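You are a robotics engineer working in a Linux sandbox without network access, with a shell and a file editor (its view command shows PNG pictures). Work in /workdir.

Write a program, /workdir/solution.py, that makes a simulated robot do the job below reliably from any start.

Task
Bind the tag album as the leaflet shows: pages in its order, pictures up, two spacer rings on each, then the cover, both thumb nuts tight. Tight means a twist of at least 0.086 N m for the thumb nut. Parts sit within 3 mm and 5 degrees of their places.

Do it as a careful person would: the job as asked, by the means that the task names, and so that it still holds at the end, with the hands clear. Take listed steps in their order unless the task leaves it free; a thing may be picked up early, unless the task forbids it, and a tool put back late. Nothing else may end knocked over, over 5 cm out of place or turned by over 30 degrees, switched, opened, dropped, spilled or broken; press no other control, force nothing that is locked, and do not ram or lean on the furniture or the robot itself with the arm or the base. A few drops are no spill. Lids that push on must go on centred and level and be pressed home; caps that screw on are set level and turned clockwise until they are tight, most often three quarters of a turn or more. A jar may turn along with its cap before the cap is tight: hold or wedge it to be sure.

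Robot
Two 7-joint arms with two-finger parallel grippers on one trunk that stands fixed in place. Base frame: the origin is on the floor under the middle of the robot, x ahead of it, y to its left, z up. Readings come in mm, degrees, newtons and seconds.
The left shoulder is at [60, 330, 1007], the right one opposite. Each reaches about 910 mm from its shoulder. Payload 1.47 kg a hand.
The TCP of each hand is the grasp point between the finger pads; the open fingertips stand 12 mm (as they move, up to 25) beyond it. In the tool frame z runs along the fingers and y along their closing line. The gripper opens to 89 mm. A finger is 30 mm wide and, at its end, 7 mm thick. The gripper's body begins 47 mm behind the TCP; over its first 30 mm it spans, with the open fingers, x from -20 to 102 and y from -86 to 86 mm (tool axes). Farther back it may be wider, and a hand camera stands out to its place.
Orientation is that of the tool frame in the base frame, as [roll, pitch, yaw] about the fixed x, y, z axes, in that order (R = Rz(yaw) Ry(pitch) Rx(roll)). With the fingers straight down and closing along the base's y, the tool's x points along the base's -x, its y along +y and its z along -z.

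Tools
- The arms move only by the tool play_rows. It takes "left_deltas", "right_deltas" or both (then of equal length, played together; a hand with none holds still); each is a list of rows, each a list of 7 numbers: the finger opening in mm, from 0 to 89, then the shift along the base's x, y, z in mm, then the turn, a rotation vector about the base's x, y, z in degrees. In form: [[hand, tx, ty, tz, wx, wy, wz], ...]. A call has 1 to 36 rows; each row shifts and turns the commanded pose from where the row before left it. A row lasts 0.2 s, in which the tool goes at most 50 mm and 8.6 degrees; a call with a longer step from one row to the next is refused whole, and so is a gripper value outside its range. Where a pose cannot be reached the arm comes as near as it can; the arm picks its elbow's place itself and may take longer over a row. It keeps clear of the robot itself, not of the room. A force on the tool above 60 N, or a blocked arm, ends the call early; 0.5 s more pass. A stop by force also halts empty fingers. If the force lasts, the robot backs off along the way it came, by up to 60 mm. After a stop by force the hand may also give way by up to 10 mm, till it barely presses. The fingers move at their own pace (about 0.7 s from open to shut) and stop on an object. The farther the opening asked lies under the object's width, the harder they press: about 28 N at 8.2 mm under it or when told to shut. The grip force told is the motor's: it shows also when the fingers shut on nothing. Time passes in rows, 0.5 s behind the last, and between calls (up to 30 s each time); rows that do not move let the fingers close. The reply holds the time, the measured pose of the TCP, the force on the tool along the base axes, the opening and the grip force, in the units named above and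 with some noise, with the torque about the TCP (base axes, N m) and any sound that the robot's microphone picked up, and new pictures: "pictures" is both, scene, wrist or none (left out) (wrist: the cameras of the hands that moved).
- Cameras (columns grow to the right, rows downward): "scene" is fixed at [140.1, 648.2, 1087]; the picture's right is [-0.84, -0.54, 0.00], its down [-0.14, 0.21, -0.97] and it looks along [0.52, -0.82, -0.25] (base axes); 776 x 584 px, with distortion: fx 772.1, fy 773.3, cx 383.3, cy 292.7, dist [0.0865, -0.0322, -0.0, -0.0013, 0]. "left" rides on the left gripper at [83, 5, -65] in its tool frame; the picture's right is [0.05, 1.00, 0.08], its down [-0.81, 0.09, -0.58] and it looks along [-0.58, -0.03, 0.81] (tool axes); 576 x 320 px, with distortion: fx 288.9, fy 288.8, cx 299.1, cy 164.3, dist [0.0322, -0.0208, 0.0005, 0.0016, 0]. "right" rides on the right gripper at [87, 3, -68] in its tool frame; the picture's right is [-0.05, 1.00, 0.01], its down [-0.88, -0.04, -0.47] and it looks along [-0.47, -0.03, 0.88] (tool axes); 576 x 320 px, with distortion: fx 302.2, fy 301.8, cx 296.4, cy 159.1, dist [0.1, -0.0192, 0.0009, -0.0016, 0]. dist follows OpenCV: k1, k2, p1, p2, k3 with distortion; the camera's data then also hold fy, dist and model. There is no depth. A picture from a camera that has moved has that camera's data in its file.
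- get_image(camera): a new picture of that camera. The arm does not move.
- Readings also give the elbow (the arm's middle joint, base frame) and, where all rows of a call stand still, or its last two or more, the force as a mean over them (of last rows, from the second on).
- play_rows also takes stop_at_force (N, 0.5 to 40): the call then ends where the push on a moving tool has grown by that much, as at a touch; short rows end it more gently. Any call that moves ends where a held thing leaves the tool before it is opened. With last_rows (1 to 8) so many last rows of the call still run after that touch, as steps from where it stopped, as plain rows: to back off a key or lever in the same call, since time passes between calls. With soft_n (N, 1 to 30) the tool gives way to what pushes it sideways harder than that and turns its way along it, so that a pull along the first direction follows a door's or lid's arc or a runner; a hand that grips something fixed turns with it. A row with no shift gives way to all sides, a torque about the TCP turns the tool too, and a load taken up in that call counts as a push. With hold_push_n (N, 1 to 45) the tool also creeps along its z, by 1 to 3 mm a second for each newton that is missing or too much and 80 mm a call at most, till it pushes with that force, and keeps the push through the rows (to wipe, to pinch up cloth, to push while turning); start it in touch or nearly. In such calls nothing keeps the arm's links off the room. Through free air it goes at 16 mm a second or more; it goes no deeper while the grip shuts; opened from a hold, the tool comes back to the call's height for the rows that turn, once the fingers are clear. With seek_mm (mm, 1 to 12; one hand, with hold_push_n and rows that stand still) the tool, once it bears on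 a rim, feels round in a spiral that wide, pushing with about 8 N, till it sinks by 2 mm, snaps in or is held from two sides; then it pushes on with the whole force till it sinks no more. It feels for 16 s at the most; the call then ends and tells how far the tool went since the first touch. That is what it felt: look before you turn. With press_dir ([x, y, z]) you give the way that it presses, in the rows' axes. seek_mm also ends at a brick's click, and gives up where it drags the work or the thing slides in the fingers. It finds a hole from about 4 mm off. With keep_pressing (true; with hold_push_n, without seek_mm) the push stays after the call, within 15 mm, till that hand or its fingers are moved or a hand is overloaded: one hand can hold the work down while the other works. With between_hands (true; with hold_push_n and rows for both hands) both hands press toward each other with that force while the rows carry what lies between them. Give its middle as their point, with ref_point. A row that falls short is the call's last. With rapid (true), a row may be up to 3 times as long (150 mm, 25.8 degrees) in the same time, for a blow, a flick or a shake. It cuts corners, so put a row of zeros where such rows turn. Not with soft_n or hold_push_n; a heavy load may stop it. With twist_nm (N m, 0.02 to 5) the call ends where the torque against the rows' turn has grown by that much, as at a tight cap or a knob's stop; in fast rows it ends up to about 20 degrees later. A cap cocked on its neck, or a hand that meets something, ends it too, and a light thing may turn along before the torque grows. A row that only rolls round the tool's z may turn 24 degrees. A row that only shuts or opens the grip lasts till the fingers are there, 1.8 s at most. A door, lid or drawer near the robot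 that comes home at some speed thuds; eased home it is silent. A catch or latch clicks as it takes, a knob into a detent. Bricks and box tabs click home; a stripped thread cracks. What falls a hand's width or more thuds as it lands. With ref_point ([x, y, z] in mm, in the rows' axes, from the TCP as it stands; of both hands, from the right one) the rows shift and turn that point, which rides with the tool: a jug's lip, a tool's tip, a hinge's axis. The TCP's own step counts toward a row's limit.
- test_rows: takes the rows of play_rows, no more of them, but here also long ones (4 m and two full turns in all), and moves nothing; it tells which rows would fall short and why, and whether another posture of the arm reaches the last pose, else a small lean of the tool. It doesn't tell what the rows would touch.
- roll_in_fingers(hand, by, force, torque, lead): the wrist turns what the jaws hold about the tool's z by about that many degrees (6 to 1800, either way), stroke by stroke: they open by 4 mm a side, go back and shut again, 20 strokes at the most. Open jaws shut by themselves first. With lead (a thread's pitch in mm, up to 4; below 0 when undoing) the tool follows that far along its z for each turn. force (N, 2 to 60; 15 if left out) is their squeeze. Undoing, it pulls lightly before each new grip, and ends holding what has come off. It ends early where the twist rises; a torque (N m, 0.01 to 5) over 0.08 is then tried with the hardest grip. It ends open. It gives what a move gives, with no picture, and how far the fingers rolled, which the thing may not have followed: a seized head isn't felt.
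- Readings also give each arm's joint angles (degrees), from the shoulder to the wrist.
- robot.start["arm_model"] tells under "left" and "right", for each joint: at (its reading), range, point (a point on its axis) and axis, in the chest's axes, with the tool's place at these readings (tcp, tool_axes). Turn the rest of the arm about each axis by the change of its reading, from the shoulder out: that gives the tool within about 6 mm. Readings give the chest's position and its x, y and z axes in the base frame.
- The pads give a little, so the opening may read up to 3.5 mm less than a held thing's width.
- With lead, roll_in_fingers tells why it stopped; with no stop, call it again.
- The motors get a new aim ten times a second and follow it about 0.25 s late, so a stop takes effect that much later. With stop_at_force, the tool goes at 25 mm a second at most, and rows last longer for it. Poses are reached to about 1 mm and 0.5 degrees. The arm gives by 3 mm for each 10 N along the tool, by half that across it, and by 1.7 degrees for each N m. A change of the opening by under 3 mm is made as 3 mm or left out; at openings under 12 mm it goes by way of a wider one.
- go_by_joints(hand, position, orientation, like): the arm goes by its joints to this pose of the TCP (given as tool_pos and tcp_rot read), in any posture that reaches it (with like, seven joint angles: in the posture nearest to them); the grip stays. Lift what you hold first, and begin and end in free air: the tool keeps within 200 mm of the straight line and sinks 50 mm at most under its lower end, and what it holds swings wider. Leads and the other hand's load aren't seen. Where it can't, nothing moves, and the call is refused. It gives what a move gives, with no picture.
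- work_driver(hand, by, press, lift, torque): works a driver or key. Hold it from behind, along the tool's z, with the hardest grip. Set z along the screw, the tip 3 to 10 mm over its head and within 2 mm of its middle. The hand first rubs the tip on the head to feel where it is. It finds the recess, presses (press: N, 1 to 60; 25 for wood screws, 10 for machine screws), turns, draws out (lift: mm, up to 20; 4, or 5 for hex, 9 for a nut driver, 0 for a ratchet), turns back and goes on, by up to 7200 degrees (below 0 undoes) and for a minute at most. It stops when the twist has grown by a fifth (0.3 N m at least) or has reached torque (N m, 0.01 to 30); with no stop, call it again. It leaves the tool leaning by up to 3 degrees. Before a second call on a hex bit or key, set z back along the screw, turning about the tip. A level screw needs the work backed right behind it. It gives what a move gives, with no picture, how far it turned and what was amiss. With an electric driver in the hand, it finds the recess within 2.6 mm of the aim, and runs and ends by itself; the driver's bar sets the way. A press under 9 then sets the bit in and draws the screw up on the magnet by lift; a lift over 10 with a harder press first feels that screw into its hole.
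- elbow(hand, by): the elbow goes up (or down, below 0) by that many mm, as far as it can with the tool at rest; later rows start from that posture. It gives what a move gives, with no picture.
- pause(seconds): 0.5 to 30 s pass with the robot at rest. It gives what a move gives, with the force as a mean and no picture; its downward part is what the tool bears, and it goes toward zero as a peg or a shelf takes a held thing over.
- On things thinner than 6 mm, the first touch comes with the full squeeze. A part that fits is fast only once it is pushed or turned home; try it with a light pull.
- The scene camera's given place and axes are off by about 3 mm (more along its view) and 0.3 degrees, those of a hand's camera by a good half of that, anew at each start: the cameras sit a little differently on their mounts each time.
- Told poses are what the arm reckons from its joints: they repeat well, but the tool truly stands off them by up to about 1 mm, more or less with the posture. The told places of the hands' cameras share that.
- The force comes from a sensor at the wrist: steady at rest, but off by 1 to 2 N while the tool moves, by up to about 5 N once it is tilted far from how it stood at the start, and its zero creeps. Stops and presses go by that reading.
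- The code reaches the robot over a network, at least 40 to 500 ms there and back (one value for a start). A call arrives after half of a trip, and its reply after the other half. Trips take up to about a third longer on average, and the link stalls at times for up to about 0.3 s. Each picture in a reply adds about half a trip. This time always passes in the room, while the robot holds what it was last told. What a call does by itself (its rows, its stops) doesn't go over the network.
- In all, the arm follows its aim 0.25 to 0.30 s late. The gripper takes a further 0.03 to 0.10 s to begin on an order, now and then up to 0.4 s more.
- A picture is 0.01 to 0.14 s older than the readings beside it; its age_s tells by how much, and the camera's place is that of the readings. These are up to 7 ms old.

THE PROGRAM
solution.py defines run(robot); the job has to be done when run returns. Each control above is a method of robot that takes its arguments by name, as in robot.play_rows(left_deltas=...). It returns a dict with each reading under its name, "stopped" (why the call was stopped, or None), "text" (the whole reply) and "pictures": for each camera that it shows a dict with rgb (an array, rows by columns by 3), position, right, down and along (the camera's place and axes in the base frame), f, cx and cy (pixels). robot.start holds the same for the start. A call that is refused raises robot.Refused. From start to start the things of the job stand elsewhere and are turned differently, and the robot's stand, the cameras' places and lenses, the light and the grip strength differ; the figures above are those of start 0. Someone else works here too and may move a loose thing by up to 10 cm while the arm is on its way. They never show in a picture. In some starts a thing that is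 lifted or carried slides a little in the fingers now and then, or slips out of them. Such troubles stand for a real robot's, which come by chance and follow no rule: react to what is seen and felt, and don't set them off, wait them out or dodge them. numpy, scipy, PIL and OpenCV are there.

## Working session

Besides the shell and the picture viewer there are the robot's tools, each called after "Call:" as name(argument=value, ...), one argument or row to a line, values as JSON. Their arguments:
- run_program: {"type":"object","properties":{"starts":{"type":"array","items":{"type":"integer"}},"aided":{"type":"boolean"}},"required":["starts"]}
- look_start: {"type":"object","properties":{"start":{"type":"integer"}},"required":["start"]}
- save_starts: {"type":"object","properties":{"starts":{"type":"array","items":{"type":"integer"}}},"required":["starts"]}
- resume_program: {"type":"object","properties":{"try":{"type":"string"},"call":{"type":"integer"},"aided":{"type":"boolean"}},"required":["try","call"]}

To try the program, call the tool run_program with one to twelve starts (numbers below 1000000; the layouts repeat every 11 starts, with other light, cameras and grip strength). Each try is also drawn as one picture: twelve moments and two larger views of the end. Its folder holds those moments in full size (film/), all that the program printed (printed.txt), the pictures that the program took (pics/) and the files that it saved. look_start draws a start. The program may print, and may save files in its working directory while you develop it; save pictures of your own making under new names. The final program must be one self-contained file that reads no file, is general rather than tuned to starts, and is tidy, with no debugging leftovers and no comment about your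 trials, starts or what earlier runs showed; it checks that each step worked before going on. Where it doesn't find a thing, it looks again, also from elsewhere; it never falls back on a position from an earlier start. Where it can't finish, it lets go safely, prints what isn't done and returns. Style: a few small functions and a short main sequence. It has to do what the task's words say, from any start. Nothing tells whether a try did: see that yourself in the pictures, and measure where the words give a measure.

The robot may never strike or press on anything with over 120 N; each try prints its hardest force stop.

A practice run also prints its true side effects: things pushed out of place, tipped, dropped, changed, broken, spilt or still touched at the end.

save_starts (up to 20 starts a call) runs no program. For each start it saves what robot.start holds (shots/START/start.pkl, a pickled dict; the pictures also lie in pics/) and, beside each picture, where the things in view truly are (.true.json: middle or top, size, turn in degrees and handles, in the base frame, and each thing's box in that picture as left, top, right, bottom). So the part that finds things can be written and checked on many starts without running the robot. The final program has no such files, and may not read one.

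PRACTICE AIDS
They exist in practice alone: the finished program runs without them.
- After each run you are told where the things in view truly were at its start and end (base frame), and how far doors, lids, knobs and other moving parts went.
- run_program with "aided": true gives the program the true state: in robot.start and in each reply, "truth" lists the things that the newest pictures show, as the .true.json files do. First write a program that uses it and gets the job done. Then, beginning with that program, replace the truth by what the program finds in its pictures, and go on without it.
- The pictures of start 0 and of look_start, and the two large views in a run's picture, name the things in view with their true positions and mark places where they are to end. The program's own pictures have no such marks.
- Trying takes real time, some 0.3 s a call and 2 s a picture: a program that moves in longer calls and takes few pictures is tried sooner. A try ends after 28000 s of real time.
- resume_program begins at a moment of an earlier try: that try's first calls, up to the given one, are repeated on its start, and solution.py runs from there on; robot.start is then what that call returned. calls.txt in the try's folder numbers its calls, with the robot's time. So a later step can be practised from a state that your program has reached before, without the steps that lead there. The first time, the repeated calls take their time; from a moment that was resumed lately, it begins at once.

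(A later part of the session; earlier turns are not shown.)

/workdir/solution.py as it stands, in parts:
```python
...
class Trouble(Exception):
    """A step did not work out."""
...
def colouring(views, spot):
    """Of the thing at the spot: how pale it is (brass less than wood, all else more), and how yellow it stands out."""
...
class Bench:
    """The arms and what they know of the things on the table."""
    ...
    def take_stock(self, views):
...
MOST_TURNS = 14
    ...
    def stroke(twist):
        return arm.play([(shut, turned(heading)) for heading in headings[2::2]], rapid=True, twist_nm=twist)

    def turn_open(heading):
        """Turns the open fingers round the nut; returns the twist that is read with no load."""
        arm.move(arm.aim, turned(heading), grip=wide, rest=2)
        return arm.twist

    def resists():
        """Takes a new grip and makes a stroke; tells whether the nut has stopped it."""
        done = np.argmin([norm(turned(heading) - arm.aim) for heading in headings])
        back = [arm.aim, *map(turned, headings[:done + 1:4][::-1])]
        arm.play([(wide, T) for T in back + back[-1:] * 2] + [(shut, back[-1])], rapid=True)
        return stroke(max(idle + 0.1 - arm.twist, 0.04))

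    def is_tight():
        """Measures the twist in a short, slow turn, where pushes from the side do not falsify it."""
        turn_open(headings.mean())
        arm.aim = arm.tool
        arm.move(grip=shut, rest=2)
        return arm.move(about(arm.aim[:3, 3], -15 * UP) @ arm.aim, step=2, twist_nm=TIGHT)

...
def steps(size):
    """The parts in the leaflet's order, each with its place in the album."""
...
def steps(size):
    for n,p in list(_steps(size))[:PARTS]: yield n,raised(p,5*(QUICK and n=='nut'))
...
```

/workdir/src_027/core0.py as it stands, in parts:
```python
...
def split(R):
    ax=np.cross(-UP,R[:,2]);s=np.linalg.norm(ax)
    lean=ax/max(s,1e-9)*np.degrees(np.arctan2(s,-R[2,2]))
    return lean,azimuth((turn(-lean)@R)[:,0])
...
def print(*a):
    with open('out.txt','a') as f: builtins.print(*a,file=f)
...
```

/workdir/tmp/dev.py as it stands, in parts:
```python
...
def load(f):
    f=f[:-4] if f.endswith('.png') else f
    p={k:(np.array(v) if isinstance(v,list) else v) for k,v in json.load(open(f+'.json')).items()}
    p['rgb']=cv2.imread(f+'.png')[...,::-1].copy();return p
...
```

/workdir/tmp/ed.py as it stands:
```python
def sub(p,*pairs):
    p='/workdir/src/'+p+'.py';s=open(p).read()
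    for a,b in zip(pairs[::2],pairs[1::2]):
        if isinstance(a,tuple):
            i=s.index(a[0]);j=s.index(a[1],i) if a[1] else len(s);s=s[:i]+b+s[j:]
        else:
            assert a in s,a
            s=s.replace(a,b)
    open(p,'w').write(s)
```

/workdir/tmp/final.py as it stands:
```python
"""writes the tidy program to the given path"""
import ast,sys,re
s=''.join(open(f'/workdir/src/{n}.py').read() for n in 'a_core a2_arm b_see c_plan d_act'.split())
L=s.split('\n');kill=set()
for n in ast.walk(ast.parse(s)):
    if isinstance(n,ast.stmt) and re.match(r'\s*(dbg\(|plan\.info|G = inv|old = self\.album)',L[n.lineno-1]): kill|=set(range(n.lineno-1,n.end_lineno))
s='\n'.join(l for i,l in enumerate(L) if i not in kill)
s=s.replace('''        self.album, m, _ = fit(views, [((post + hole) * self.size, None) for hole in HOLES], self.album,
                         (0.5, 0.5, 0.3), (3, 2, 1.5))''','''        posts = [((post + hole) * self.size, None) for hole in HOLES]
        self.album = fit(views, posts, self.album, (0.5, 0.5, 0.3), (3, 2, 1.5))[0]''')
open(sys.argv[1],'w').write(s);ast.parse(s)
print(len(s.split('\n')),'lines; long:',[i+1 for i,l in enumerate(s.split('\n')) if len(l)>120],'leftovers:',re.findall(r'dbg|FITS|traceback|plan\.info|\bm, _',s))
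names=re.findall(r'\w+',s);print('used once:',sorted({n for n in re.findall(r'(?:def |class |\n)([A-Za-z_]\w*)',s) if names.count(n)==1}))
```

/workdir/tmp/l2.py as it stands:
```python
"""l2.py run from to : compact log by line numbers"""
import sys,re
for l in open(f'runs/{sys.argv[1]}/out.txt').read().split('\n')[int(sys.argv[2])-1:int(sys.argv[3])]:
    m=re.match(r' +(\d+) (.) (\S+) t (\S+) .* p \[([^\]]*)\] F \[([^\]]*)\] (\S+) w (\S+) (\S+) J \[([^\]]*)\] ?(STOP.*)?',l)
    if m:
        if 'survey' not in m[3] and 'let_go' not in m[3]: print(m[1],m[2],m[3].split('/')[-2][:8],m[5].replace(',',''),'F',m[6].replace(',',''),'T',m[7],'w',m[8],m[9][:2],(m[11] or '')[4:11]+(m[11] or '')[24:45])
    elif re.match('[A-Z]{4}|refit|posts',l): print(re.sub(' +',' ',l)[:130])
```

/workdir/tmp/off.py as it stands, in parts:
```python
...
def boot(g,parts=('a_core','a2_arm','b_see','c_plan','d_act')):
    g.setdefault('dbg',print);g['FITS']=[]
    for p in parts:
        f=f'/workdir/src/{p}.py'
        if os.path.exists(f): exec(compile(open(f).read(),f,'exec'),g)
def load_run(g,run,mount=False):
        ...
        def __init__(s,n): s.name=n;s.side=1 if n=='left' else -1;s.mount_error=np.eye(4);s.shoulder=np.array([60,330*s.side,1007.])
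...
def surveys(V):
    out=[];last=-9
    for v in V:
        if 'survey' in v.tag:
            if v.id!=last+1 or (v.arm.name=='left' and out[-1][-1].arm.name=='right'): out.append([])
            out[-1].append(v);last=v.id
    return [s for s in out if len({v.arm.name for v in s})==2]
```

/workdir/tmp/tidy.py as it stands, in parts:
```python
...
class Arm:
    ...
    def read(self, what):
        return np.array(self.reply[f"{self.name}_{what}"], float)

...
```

```bash
cd /workdir; for d in runs/035_*; do echo $d $(grep ^real $d/out.txt | cut -c1-10) $(stat -c %y $d/out.txt | cut -c12-16) $(stat -c %y $d/pics/$(ls $d/pics | head -1) | cut -c12-16) "|" $(grep ^TIGHT $d/out.txt | cut -c7- | awk '{n=NF; s=""; for(i=(n>4?n-3:1);i<=n;i++) s=s" "$i; print "("n-1")"s" |"}'); done; grep -h ^real runs/031_*/out.txt | cut -c6-9 | xargs
```

```text
runs/035_start301 real 7090. 07:08 00:00 | (1) 35:0.07@64[yes@3] 36 | (1) 26:0.07@46[yes@9] 27 |
runs/035_start302 12:56 00:00 | (0) 73 | (0) 10 | (1) 0:0.12@58 73 | (1) 0:0.12@29 68 |
runs/035_start303 real 8243. 07:25 00:00 | (1) 26:0.07@81[yes@5] 27 | (1) 23:0.11@56[yes@8] 24 |
runs/035_start304 real 8015. 07:22 00:00 | (1) 28:0.07@92[yes@4] 29 | (1) 27:0.07@92[yes@5] 28 |
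runs/035_start305 real 7589. 07:14 00:00 | (1) 24:0.18@68[yes@9] 25 | (1) 23:0.21@94[yes@1] 24 |
runs/035_start306 real 1746. 05:37 00:00 |
runs/035_start307 real 7389. 07:13 00:00 | (1) 29:0.05@1[yes@1] 30 | (1) 27:0.08@53[yes@5] 28 |
runs/035_start308 real 7916. 07:22 00:00 | (1) 34:0.07@48[yes@7] 35 | (1) 32:0.09@58[yes@2] 33 | (2) 0:0.12@67 1:0.09@2[yes@9] 2 |
runs/035_start309 real 8210. 07:25 00:00 | (2) 21:0.12@100[no@15] 22:0.10@78[yes@2] 23 | (2) 22:0.13@19[no@15] 23:0.13@31[yes@4] 24 |
runs/035_start310 real 6813. 07:02 00:00 | (1) 24:0.07@14[yes@11] 25 | (1) 23:0.08@50[yes@3] 24 |
runs/035_start311 real 10625 08:04 00:00 | (1) 28:0.12@100[yes@4] 29 | (1) 30:0.11@10[yes@4] 31 |
runs/035_start313 real 18926 10:24 00:00 | (0) 39 | (45) 42:0.10@31[no@15] 43:0.08@33[no@15] 44:0.12@70[yes@5] 45 | (1) 28:0.12@87[yes@2] 29 |
6571 7634 7945 5612 8140 6575 6338 6245 5547 6060 6245 7112
```

```bash
cd /workdir; python - <<'EOF'
import re
for run in ('302',):
    S=[]
    for l in open(f'runs/035_start{run}/out.txt'):
        m=re.match(r' +(\d+) (.) (\S+) t (\S+) .* p \[([^\]]*)\] F \[([^\]]*)\] (\S+) w (\S+) (\S+) J \[([^\]]*)\] ?(.*)',l)
        if m and m[3].split('/')[-2] in('stroke','resists','turn_open','is_tight'): S.append(dict(stroke='>',resists=' ',turn_open=' o',is_tight='t')[m[3].split('/')[-2]]+f'{float(m[7])*100:.0f}'+'*'*bool(m[11]));g=m[9]
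        if l.startswith('TIGHT'): print(run,g,''.join(S)[:620]);S=[]
EOF
for s in 302 305 308 313; do n=$(grep -n "TROUBLE the nut is not in the hand" runs/035_start$s/out.txt | head -1| cut -d: -f1); echo == $s; python tmp/l2.py 035_start$s $((n-5)) $((n-1)); done; echo == 306; grep "^stock\|^NUTMOVE\|^TROUBLE\|^read_nut\|^plan nut" runs/035_start306/out.txt | sed 's/{.*}//; s/  */ /g' | cut -c1-130 | head -24
```

```text
302 22.3 >1 o-7 o1 o-9 -11>3 -10>4 -12>2 -11>1 -12>6 -9>2 -11>4 -10>2 -12>3 -10>1 -14>2 -10>4 -11>4 -11>3 -13>4 -10>2 -11>2 -9>1 -11>4 -10>3 -12>4 -9>5 -10>4 -11>2 -10>2 -10>2 -10>3 -10>1 -11>0 -10>3 -12>3 -7>2 -11>0 -11>3 -12>3 -9>6 -11>7 -9>9 -8>8 -9>14 -11>12 -13>11 -11>14 -13>14 -11>9 -11>9 -11>12 -11>6 -9>9 -9>11 -9>9 -7>13 -7>14 -7>12 -9>15 -9>16 -10>12 -9>13 -8>11 -8>12 -9>10 -10>11 -8>13 -10>12 -8>9 -5>11 -8>14 -8>15 -7>15 -9>14 -7>13 -7>12
302 0.0 >7 o-5 o2 o-11 -11>2 -10>5 -10>5 -10>3 -9>7 -12>7 -14>9 -12>11 -14>11 -13>-2*
302 20.8 >-5* o-8 o1 o-13 -15>13 -15>11 -12>11 -16>11 -15>12 -16>12 -13>13 -14>14 -18>13 -16>11 -18>12 -18>16 -17>15 -16>12 -18>16 -15>11 -18>15 -17>12 -16>13 -17>17 -17>14 -14>14 -17>13 -15>15 -17>14 -16>14 -18>14 -15>15 -16>15 -18>12 -15>15 -17>13 -17>16 -16>13 -15>15 -15>14 -16>15 -16>14 -16>15 -20>15 -14>12 -14>13 -13>16 -15>16 -14>17 -15>14 -18>13 -14>14 -14>15 -14>16 -16>17 -15>13 -16>11 -14>16 -14>16 -15>17 -16>16 -15>15 -14>16 -17>17 -15>17 -14>16 -15>16 -16>12 -15>13 -16>13 -13>11 -16>16 -14>14 -13>16 -14>15 -13>14
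302 21.6 >-5* o-6 o3 o-12 -11>13 -13>16 -11>12 -11>16 -15>18 -14>15 -13>12 -12>11 -16>13 -15>14 -15>16 -17>14 -11>14 -13>12 -12>11 -13>11 -12>5 -15>13 -12>9 -15>10 -14>11 -14>10 -13>9 -11>7 -18>12 -15>9 -15>4 -15>6 -12>10 -11>9 -13>12 -12>8 -13>8 -14>6 -14>7 -12>11 -12>12 -11>9 -14>10 -15>9 -15>12 -13>9 -11>10 -12>9 -14>11 -13>11 -14>12 -11>7 -14>9 -15>8 -13>12 -14>11 -12>10 -11>7 -11>11 -12>11 -15>9 -11>11 -13>7 -11>11 -13>6 -12>13 -12>6 -9>12 -16>10 -11>4 -13>7
== 302
823 l resists 749.0 -23.1 838.8 F -1.7 -0.5 -0.4 T -0.14 w 17.7 20 
824 l stroke 751.6 -18.5 839.4 F 1.5 5.5 -0.2 T 0.11 w 17.7 21 
825 l resists 749.1 -22.9 840.4 F -1.2 -0.6 0.6 T -0.13 w 17.7 20 
826 l stroke 751.2 -17.8 847.5 F -2.1 1.9 1.9 T -0.02 w 8.1 0.  row 7 the held thing left t
TIGHT 10
== 305
589 l settle 549.8 185.4 788.6 F -1.1 -0.7 -0.6 T 0.0 w 26.0 0. 
590 l feel 549.9 185.0 773.2 F -1.2 -0.7 -0.4 T 0.0 w 26.0 0. 
591 l grasp 550.0 185.0 773.4 F -0.9 -0.8 -0.6 T 0.0 w 6.0 0. 
592 l take 550.2 185.2 788.5 F -1.1 -0.6 -0.6 T 0.0 w 6.0 0. 
== 308
523 r settle 549.9 69.4 784.3 F 0.4 0.1 -0.8 T 0.0 w 25.5 0. 
524 r feel 550.5 69.1 768.9 F 0.6 0.3 -0.7 T 0.0 w 25.5 0. 
525 r grasp 550.5 69.1 769.0 F 0.5 0.2 -0.8 T 0.0 w 7.3 0. 
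526 r take 550.3 69.5 784.8 F 0.5 0.2 -0.9 T 0.0 w 7.3 0. 
== 313
738 l resists 750.2 -19.8 840.1 F 1.4 -2.3 1.2 T 0.02 w 17.6 17 
739 l stroke 751.0 -15.9 841.4 F -0.5 4.1 3.1 T 0.03 w 16.4 15 
740 l resists 749.1 -20.2 844.1 F -2.7 -0.6 5.8 T 0.0 w 11.6 7. 
741 l stroke 749.7 -17.9 845.2 F -0.4 0.4 2.1 T 0.01 w 7.2 0.  row 4 the held thing left t
TIGHT 39
== 306
stock 0.9810926901059389 745.8964987209945 9 [array([ 604.01, -158.72, 763.9 ]), array([723.69, -36.96, 763.9 ]), array([ 487.27, 
read_nut [ 605.04 -159.37 764.27] [ 0. 0. -1.] 0.41967473241551667
read_nut [ 605.09 -159.29 763.62] [ 0. 0. -1.] 0.4326706184467873
read_nut [ 605.07 -159.38 762.93] [ 0. -0. -1.] -0.05649911566227514
plan nut [ 605. -159. 763.] right 0.0 [0. 0. 0. 0.] G [ 3. -10. -23.] [12. 0.] -75 post [116. 70. 48.] [ 81. 71. 116.] gap 3.4 2.7
NUTMOVE 180
read_nut [607.51 72.19 745.27] [ 0. -0. -1.] -0.4604364099535072
read_nut [607.16 72.28 744.25] [ 0. -0. -1.] -0.48595268330287106
plan nut [607. 72. 744.] right 0.2 [0.2 0. 0. 0. ] G [ -5. -9. -23.] [12. -0.] -120 post [35. 77. 76.] [ 81. 71. 116.] gap 2.1 6.2
NUTMOVE 180
read_nut [607.05 73.08 743.26] [ 0. -0. -1.] -0.48064438308907603
read_nut [607.12 72.44 743.56] [ 0. -0. -1.] -0.4882703225699342
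plan nut [607. 72. 744.] right 0.2 [0.2 0. 0. 0. ] G [ -5. -9. -23.] [12. -0.] -120 post [35. 77. 76.] [ 81. 71. 116.] gap 2.1 6.2
NUTMOVE 180
read_nut [607.27 72.71 743.95] [ 0. -0. -1.] -0.4801785944268845
read_nut [607.03 72.61 743.24] [ 0. -0. -1.] -0.48710147075223764
plan nut [607. 73. 743.] right 0.2 [0.2 0. 0. 0. ] G [ -5. -9. -23.] [12. -0.] -120 post [35. 77. 76.] [ 81. 71. 116.] gap 2.1 6.2
NUTMOVE 180
read_nut [607.22 72.52 744.34] [ 0. -0. -1.] -0.47993294132104364
read_nut [607.21 72.4 744.88] [ 0. 0. -1.] 0.48699945173761117
plan nut [607. 72. 744.] right 0.2 [0.2 0. 0. 0. ] G [ 5. 9. -23.] [12. 0.] 60 post [35. 77. 76.] [ 81. 71. 116.] gap 2.1 6.2 tilt
NUTMOVE 180
read_nut [607.31 72.72 743.76] [ 0. -0. -1.] -0.4799208819709143
read_nut [607.19 72.51 743.61] [ 0. -0. -1.] -0.48743932617928326
```

```bash
cd /workdir/tmp; python - <<'EOF'
from ed import sub
sub('d_act','''        """Takes a new grip and makes a stroke; tells whether the nut has stopped it."""''','''        """Takes a new grip and makes a stroke; tells whether the twist has risen in it."""''',
'''        return stroke(max(idle + 0.1 - arm.twist, 0.04))''','''        return stroke(max(stiff - arm.twist, 0.04)) or arm.twist > stiff''',
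('''    idle = max(turn_open(headings[-1])''','''        raise Trouble("the nut does not get tight")'''),'''    stiff = max(turn_open(headings[-1]), turn_open(headings[0])) + 0.1
    strokes = range(int(MOST_TURNS * 360 / np.ptp(headings)))
    if not (any(resists() and is_tight() for _ in strokes) or is_tight()):
''')
EOF
cd ..; python tmp/final.py solution.py
cat > tmp/t93.py <<'EOF'
import sys;sys.path.insert(0,'tmp')
from off import *
boot(globals())
def mk(arms):
    b=Bench.__new__(Bench);g=globals();A=g['Arm'];g['Arm']=lambda r,n:arms[n];b.__init__(None);g['Arm']=A;return b
dbg=lambda *a:None
_f=find_round_parts
def find_round_parts(views,spots,size,wood,count):
    print('wood',round(wood,2),count)
    for s,c in spots[:14]:
        p,y=colouring(views,s);print(' ',s.round(),round(c,2),round(p/wood,2),round(y,2))
    return _f(views,spots,size,wood,count)
arms,V=load_run(globals(),'035_start306',True);b=mk(arms);S=surveys(V);b.take_stock(S[0])
b.bound+=list(steps(b.size))[:14]
for s in S[2:4]: b.take_stock(s)
EOF
timeout 120 python tmp/t93.py 2>&1 | tail -32
python - <<'EOF'
import re
for s in (302,310,301):
    t=0
    for l in open(f'/workdir/runs/035_start{s}/out.txt'):
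        m=re.match(r' +(\d+) . (\S+) t \S+ rt (\S+)',l)
        if m:
            t+=float(m[3])
            if 'seat_nut/release/rise' in m[2]: last=(m[1],round(t))
            if 'resists' in m[2]: print(s,last,m[1],round(t));break
EOF
```

```text
1401 lines; long: [] leftovers: []
used once: []
  [ 567. -206.  770.] 0.8 0.92 0.13
  [548. -88. 767.] 0.79 1.04 0.17
  [ 573. -245.  770.] 0.77 0.91 0.17
  [ 483. -348.  755.] 0.57 0.68 0.55
  [858.  70. 764.] 0.54 1.4 -0.81
  [724. -37. 767.] 0.54 0.54 0.49
  [867. 163. 758.] 0.48 0.78 0.53
wood 0.62 1
  [591.  32. 755.] 0.65 0.64 0.59
  [ 480. -350.  749.] 0.57 0.66 0.59
  [608.  73. 749.] 0.57 0.96 0.21
  [ 613. -198.  758.] 0.48 0.63 0.19
  [ 747. -537.  752.] 0.47 0.75 0.42
  [ 617. -238.  755.] 0.45 0.62 0.13
  [ 625. -277.  758.] 0.44 0.98 0.17
  [ 728. -489.  764.] 0.44 3.34 0.49
  [ 563. -167.  758.] 0.44 1.02 0.05
  [ 640. -484.  752.] 0.43 0.77 0.35
  [ 607. -158.  758.] 0.43 0.9 0.12
wood 0.62 1
  [589.  32. 755.] 0.59 0.65 0.58
  [608.  73. 749.] 0.56 1.02 0.23
  [ 496. -341.  776.] 0.51 0.66 0.58
  [ 484. -349.  758.] 0.51 0.64 0.55
  [ 610. -199.  755.] 0.46 0.79 0.13
  [ 606. -159.  758.] 0.46 0.7 0.19
  [ 748. -538.  752.] 0.44 0.74 0.43
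  [ 574. -246.  758.] 0.43 0.71 0.08
  [ 640. -483.  752.] 0.43 0.76 0.36
  [ 728. -489.  761.] 0.43 2.67 0.53
  [ 618. -239.  758.] 0.42 0.71 0.1
  [ 562. -168.  758.] 0.42 1.01 0.03
302 ('576', 1348) 600 1869
310 ('496', 1307) 520 1889
301 ('452', 1186) 475 1686
```

```bash
cd /workdir; cat > tmp/t94.py <<'EOF'
import sys,glob,pickle;sys.path.insert(0,'tmp')
from off import *
boot(globals());cv2.setNumThreads(1)
def mk(arms):
    b=Bench.__new__(Bench);g=globals();A=g['Arm'];g['Arm']=lambda r,n:arms[n];b.__init__(None);g['Arm']=A;return b
dbg=lambda *a:None
_f=find_round_parts;D={}
def find_round_parts(views,spots,size,wood,count):
    D[run]=(wood,size,[(s,c,*colouring(views,s)) for s,c in spots]);return _f(views,spots,size,wood,count)
k=int(sys.argv[1]);t=time.time()
for run in (['035_start306','027_start35']+[r[5:] for r in sorted(glob.glob('runs/03[15]_*')) if '306' not in r])[k::2]:
    if time.time()-t>110: break
    arms,V=load_run(globals(),run,True);b=mk(arms);b.take_stock(surveys(V)[0]);D[run]+=(b.table,)
pickle.dump(D,open(f'tmp/spots{k}.pkl','wb'))
EOF
export OMP_NUM_THREADS=1 OPENBLAS_NUM_THREADS=1; (python tmp/t94.py 0 & python tmp/t94.py 1; wait) 2>&1 | tail -3
python - <<'EOF'
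import pickle,numpy as np
D={**pickle.load(open('/workdir/tmp/spots0.pkl','rb')),**pickle.load(open('/workdir/tmp/spots1.pkl','rb'))}
for run,(wood,size,L,table) in sorted(D.items()):
    level=np.median([l[0][2] for l in L[:10]])
    L=sorted(L,key=lambda l:abs(l[2]/wood-1)+abs(l[0][2]-level)/40-l[1])
    A=np.array([(l[1],l[2]/wood,l[3],l[0][2]-table) for l in L]);f=lambda a:' '.join(f'{x:.2f}' for x in a[:3])+f' z{a[3]:.0f}'
    print(run[9:],'rings: clear>%.2f pale %.2f-%.2f yel<%.2f'%(A[:10,0].min(),A[:10,1].min(),A[:10,1].max(),A[:10,2].max()),'| rest:',' ; '.join(f(a) for a in A[10:] if a[0]>.5 and .65<a[1]<1.4))
EOF
```

```text
    D=pickle.load(open(f'{run}/views.pkl','rb'))
                  ~~~~^^^^^^^^^^^^^^^^^^^^^^^^^
FileNotFoundError: [Errno 2] No such file or directory: '/workdir/runs/035_start302/views.pkl'
Traceback (most recent call last):
  File "<stdin>", line 2, in <module>
FileNotFoundError: [Errno 2] No such file or directory: '/workdir/tmp/spots1.pkl'
```

```bash
cd /workdir; sed -i "s/if '306' not in r\]/if '306' not in r and '302' not in r]/; s/t>110/t>40/" tmp/t94.py; python tmp/t94.py 1 2>&1 | tail -2
python - <<'EOF'
import pickle,numpy as np
D={**pickle.load(open('/workdir/tmp/spots0.pkl','rb')),**pickle.load(open('/workdir/tmp/spots1.pkl','rb'))}
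for run,(wood,size,L,table) in sorted(D.items()):
    level=np.median([l[0][2] for l in L[:10]])
    L=sorted(L,key=lambda l:abs(l[2]/wood-1)+abs(l[0][2]-level)/40-l[1])
    A=np.array([(l[1],l[2]/wood,l[3],l[0][2]-table) for l in L]);f=lambda a:' '.join(f'{x:.2f}' for x in a[:3])+f' z{a[3]:.0f}'
    print(run[9:],'c>%.2f p %.2f-%.2f y<%.2f'%(A[:10,0].min(),A[:10,1].min(),A[:10,1].max(),A[:10,2].max()),'10th',f(A[9]),'|',' ; '.join(f(a) for a in A[10:] if a[0]>.5 and .65<a[1]<1.4))
EOF
```

```text
35 c>0.86 p 0.89-1.12 y<0.39 10th 0.87 1.12 0.28 z24 | 0.74 0.85 0.37 z12 ; 0.52 1.38 -0.36 z18
201 c>0.85 p 0.93-1.03 y<0.28 10th 0.85 0.94 0.26 z24 | 0.53 1.30 -0.24 z21
202 c>0.69 p 0.94-1.06 y<0.15 10th 0.69 1.00 0.13 z24 | 
203 c>0.87 p 0.94-1.03 y<0.19 10th 0.89 0.94 0.19 z21 | 
204 c>0.89 p 0.97-1.04 y<0.18 10th 0.90 1.02 0.14 z18 | 
205 c>0.87 p 0.92-1.05 y<0.23 10th 0.87 0.92 0.21 z24 | 
206 c>0.83 p 0.94-1.05 y<0.34 10th 0.83 0.97 0.30 z21 | 0.55 1.31 -0.23 z18
207 c>0.82 p 0.94-1.03 y<0.21 10th 0.82 0.97 0.20 z24 | 0.54 1.04 -0.31 z18
208 c>0.88 p 0.95-1.05 y<0.13 10th 0.90 0.95 0.13 z21 | 
209 c>0.85 p 0.92-1.08 y<0.21 10th 0.86 1.05 0.15 z18 | 0.53 1.37 -0.47 z18
211 c>0.88 p 0.92-1.04 y<0.18 10th 0.93 0.92 0.18 z21 | 0.55 1.29 -0.30 z18
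301 c>0.87 p 0.93-1.17 y<0.46 10th 0.94 1.17 0.31 z21 | 
303 c>0.86 p 0.91-1.04 y<0.41 10th 0.90 0.91 0.41 z21 | 
305 c>0.82 p 0.96-1.05 y<0.26 10th 0.84 1.04 0.20 z24 | 0.56 1.16 -0.21 z18
306 c>0.77 p 0.77-1.08 y<0.17 10th 0.87 0.77 0.14 z21 | 0.54 1.40 -0.81 z18 ; 0.57 0.68 0.55 z9
308 c>0.85 p 0.93-1.04 y<0.35 10th 0.85 0.97 0.33 z21 | 
310 c>0.85 p 0.93-1.05 y<0.27 10th 0.91 0.93 0.27 z21 | 
313 c>0.90 p 0.90-1.05 y<0.15 10th 0.92 0.90 0.14 z21 | 
```

```bash
cd /workdir/tmp; python - <<'EOF'
from ed import sub
sub('b_see','''        if len(rings) < count and clear > 0.66 and 0.78 < pale / wood < 1.4:
''','''        plain = clear > 0.66 and 0.78 < pale / wood < 1.4
        likely = clear - abs(pale / wood - 1) > 0.5 and 0 < yellow < 0.33
        if len(rings) < count and (plain or likely):
''')
EOF
cd ..; python tmp/final.py tmp/tidy.py; python - <<'EOF'
import dis,builtins,types
src=open('/workdir/tmp/tidy.py').read();c=compile(src,'t','exec');g={};exec(c,g)
def walk(c):
    yield from (i.argval for i in dis.get_instructions(c) if i.opname=='LOAD_GLOBAL')
    for k in c.co_consts:
        if isinstance(k,types.CodeType): yield from walk(k)
print('undefined:',{n for n in walk(c) if n not in g and not hasattr(builtins,n)})
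EOF
cp tmp/tidy.py solution.py; cat >> solution.py <<'EOF'


import time
_END, _play = time.time() + 1980, Arm.play
def _capped(self, path, **k):
    if time.time() > _END:
        raise RuntimeError("time cap of this partial test")
    r = _play(self, path, **k)
    if "twist_nm" in k:
        print("stroke", round(k["twist_nm"], 2), r, self.twist)
    return r
Arm.play = _capped
EOF
```

```text
1403 lines; long: [] leftovers: []
used once: []
undefined: set()
```

Call:
resume_program(
  try="035_start306",
  call=0,
)

```text
refused: call: 1 to 725 in that try
```

```bash
cd /workdir; cp tmp/tidy.py solution.py; tail -3 solution.py
```

```text
        let_go(bench)
    left = names[len(bench.bound) - 1:]
    print("Not done: " + ", ".join(left) if left else "The album is bound.")
```

```bash
cd /workdir && cmp solution.py tmp/tidy.py && echo same && wc -l solution.py && python -c "
import ast,sys
src=open('solution.py').read()
ast.parse(src)
import solution
print('import ok', callable(solution.run))
" && grep -nE "open\(|pickle|imwrite|truth|np\.load|np\.save" solution.py; python -m pyflakes solution.py 2>&1 | head
```

```text
same
1402 solution.py
import ok True
1160:    def turn_open(heading):
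1174:        turn_open(headings.mean())
1181:    turn_open(headings.mean())
1185:    stiff = max(turn_open(headings[-1]), turn_open(headings[0])) + 0.1
python3.13: No module named pyflakes
```

```bash
cd /workdir && cat tmp/t93.py | head -60; timeout 100 python tmp/t93.py 2>&1 | tail -30; cmp solution.py tmp/tidy.py && echo same
```

```text
import sys;sys.path.insert(0,'tmp')
from off import *
boot(globals())
def mk(arms):
    b=Bench.__new__(Bench);g=globals();A=g['Arm'];g['Arm']=lambda r,n:arms[n];b.__init__(None);g['Arm']=A;return b
dbg=lambda *a:None
_f=find_round_parts
def find_round_parts(views,spots,size,wood,count):
    print('wood',round(wood,2),count)
    for s,c in spots[:14]:
        p,y=colouring(views,s);print(' ',s.round(),round(c,2),round(p/wood,2),round(y,2))
    return _f(views,spots,size,wood,count)
arms,V=load_run(globals(),'035_start306',True);b=mk(arms);S=surveys(V);b.take_stock(S[0])
b.bound+=list(steps(b.size))[:14]
for s in S[2:4]: b.take_stock(s)
  [ 573. -245.  770.] 0.77 0.91 0.17
  [ 483. -348.  755.] 0.57 0.68 0.55
  [858.  70. 764.] 0.54 1.4 -0.81
  [724. -37. 767.] 0.54 0.54 0.49
  [867. 163. 758.] 0.48 0.78 0.53
wood 0.62 1
  [591.  32. 755.] 0.65 0.64 0.59
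  [ 480. -350.  749.] 0.57 0.66 0.59
  [608.  73. 749.] 0.57 0.96 0.21
  [ 613. -198.  758.] 0.48 0.63 0.19
  [ 747. -537.  752.] 0.47 0.75 0.42
  [ 617. -238.  755.] 0.45 0.62 0.13
  [ 625. -277.  758.] 0.44 0.98 0.17
  [ 728. -489.  764.] 0.44 3.34 0.49
  [ 563. -167.  758.] 0.44 1.02 0.05
  [ 640. -484.  752.] 0.43 0.77 0.35
  [ 607. -158.  758.] 0.43 0.9 0.12
wood 0.62 1
  [589.  32. 755.] 0.59 0.65 0.58
  [608.  73. 749.] 0.56 1.02 0.23
  [ 496. -341.  776.] 0.51 0.66 0.58
  [ 484. -349.  758.] 0.51 0.64 0.55
  [ 610. -199.  755.] 0.46 0.79 0.13
  [ 606. -159.  758.] 0.46 0.7 0.19
  [ 748. -538.  752.] 0.44 0.74 0.43
  [ 574. -246.  758.] 0.43 0.71 0.08
  [ 640. -483.  752.] 0.43 0.76 0.36
  [ 728. -489.  761.] 0.43 2.67 0.53
  [ 618. -239.  758.] 0.42 0.71 0.1
  [ 562. -168.  758.] 0.42 1.01 0.03
same
```

```bash
cd /workdir && cmp solution.py tmp/tidy.py && echo same && python -c "import solution; print('import ok', callable(solution.run))"
```

```text
same
import ok True
```

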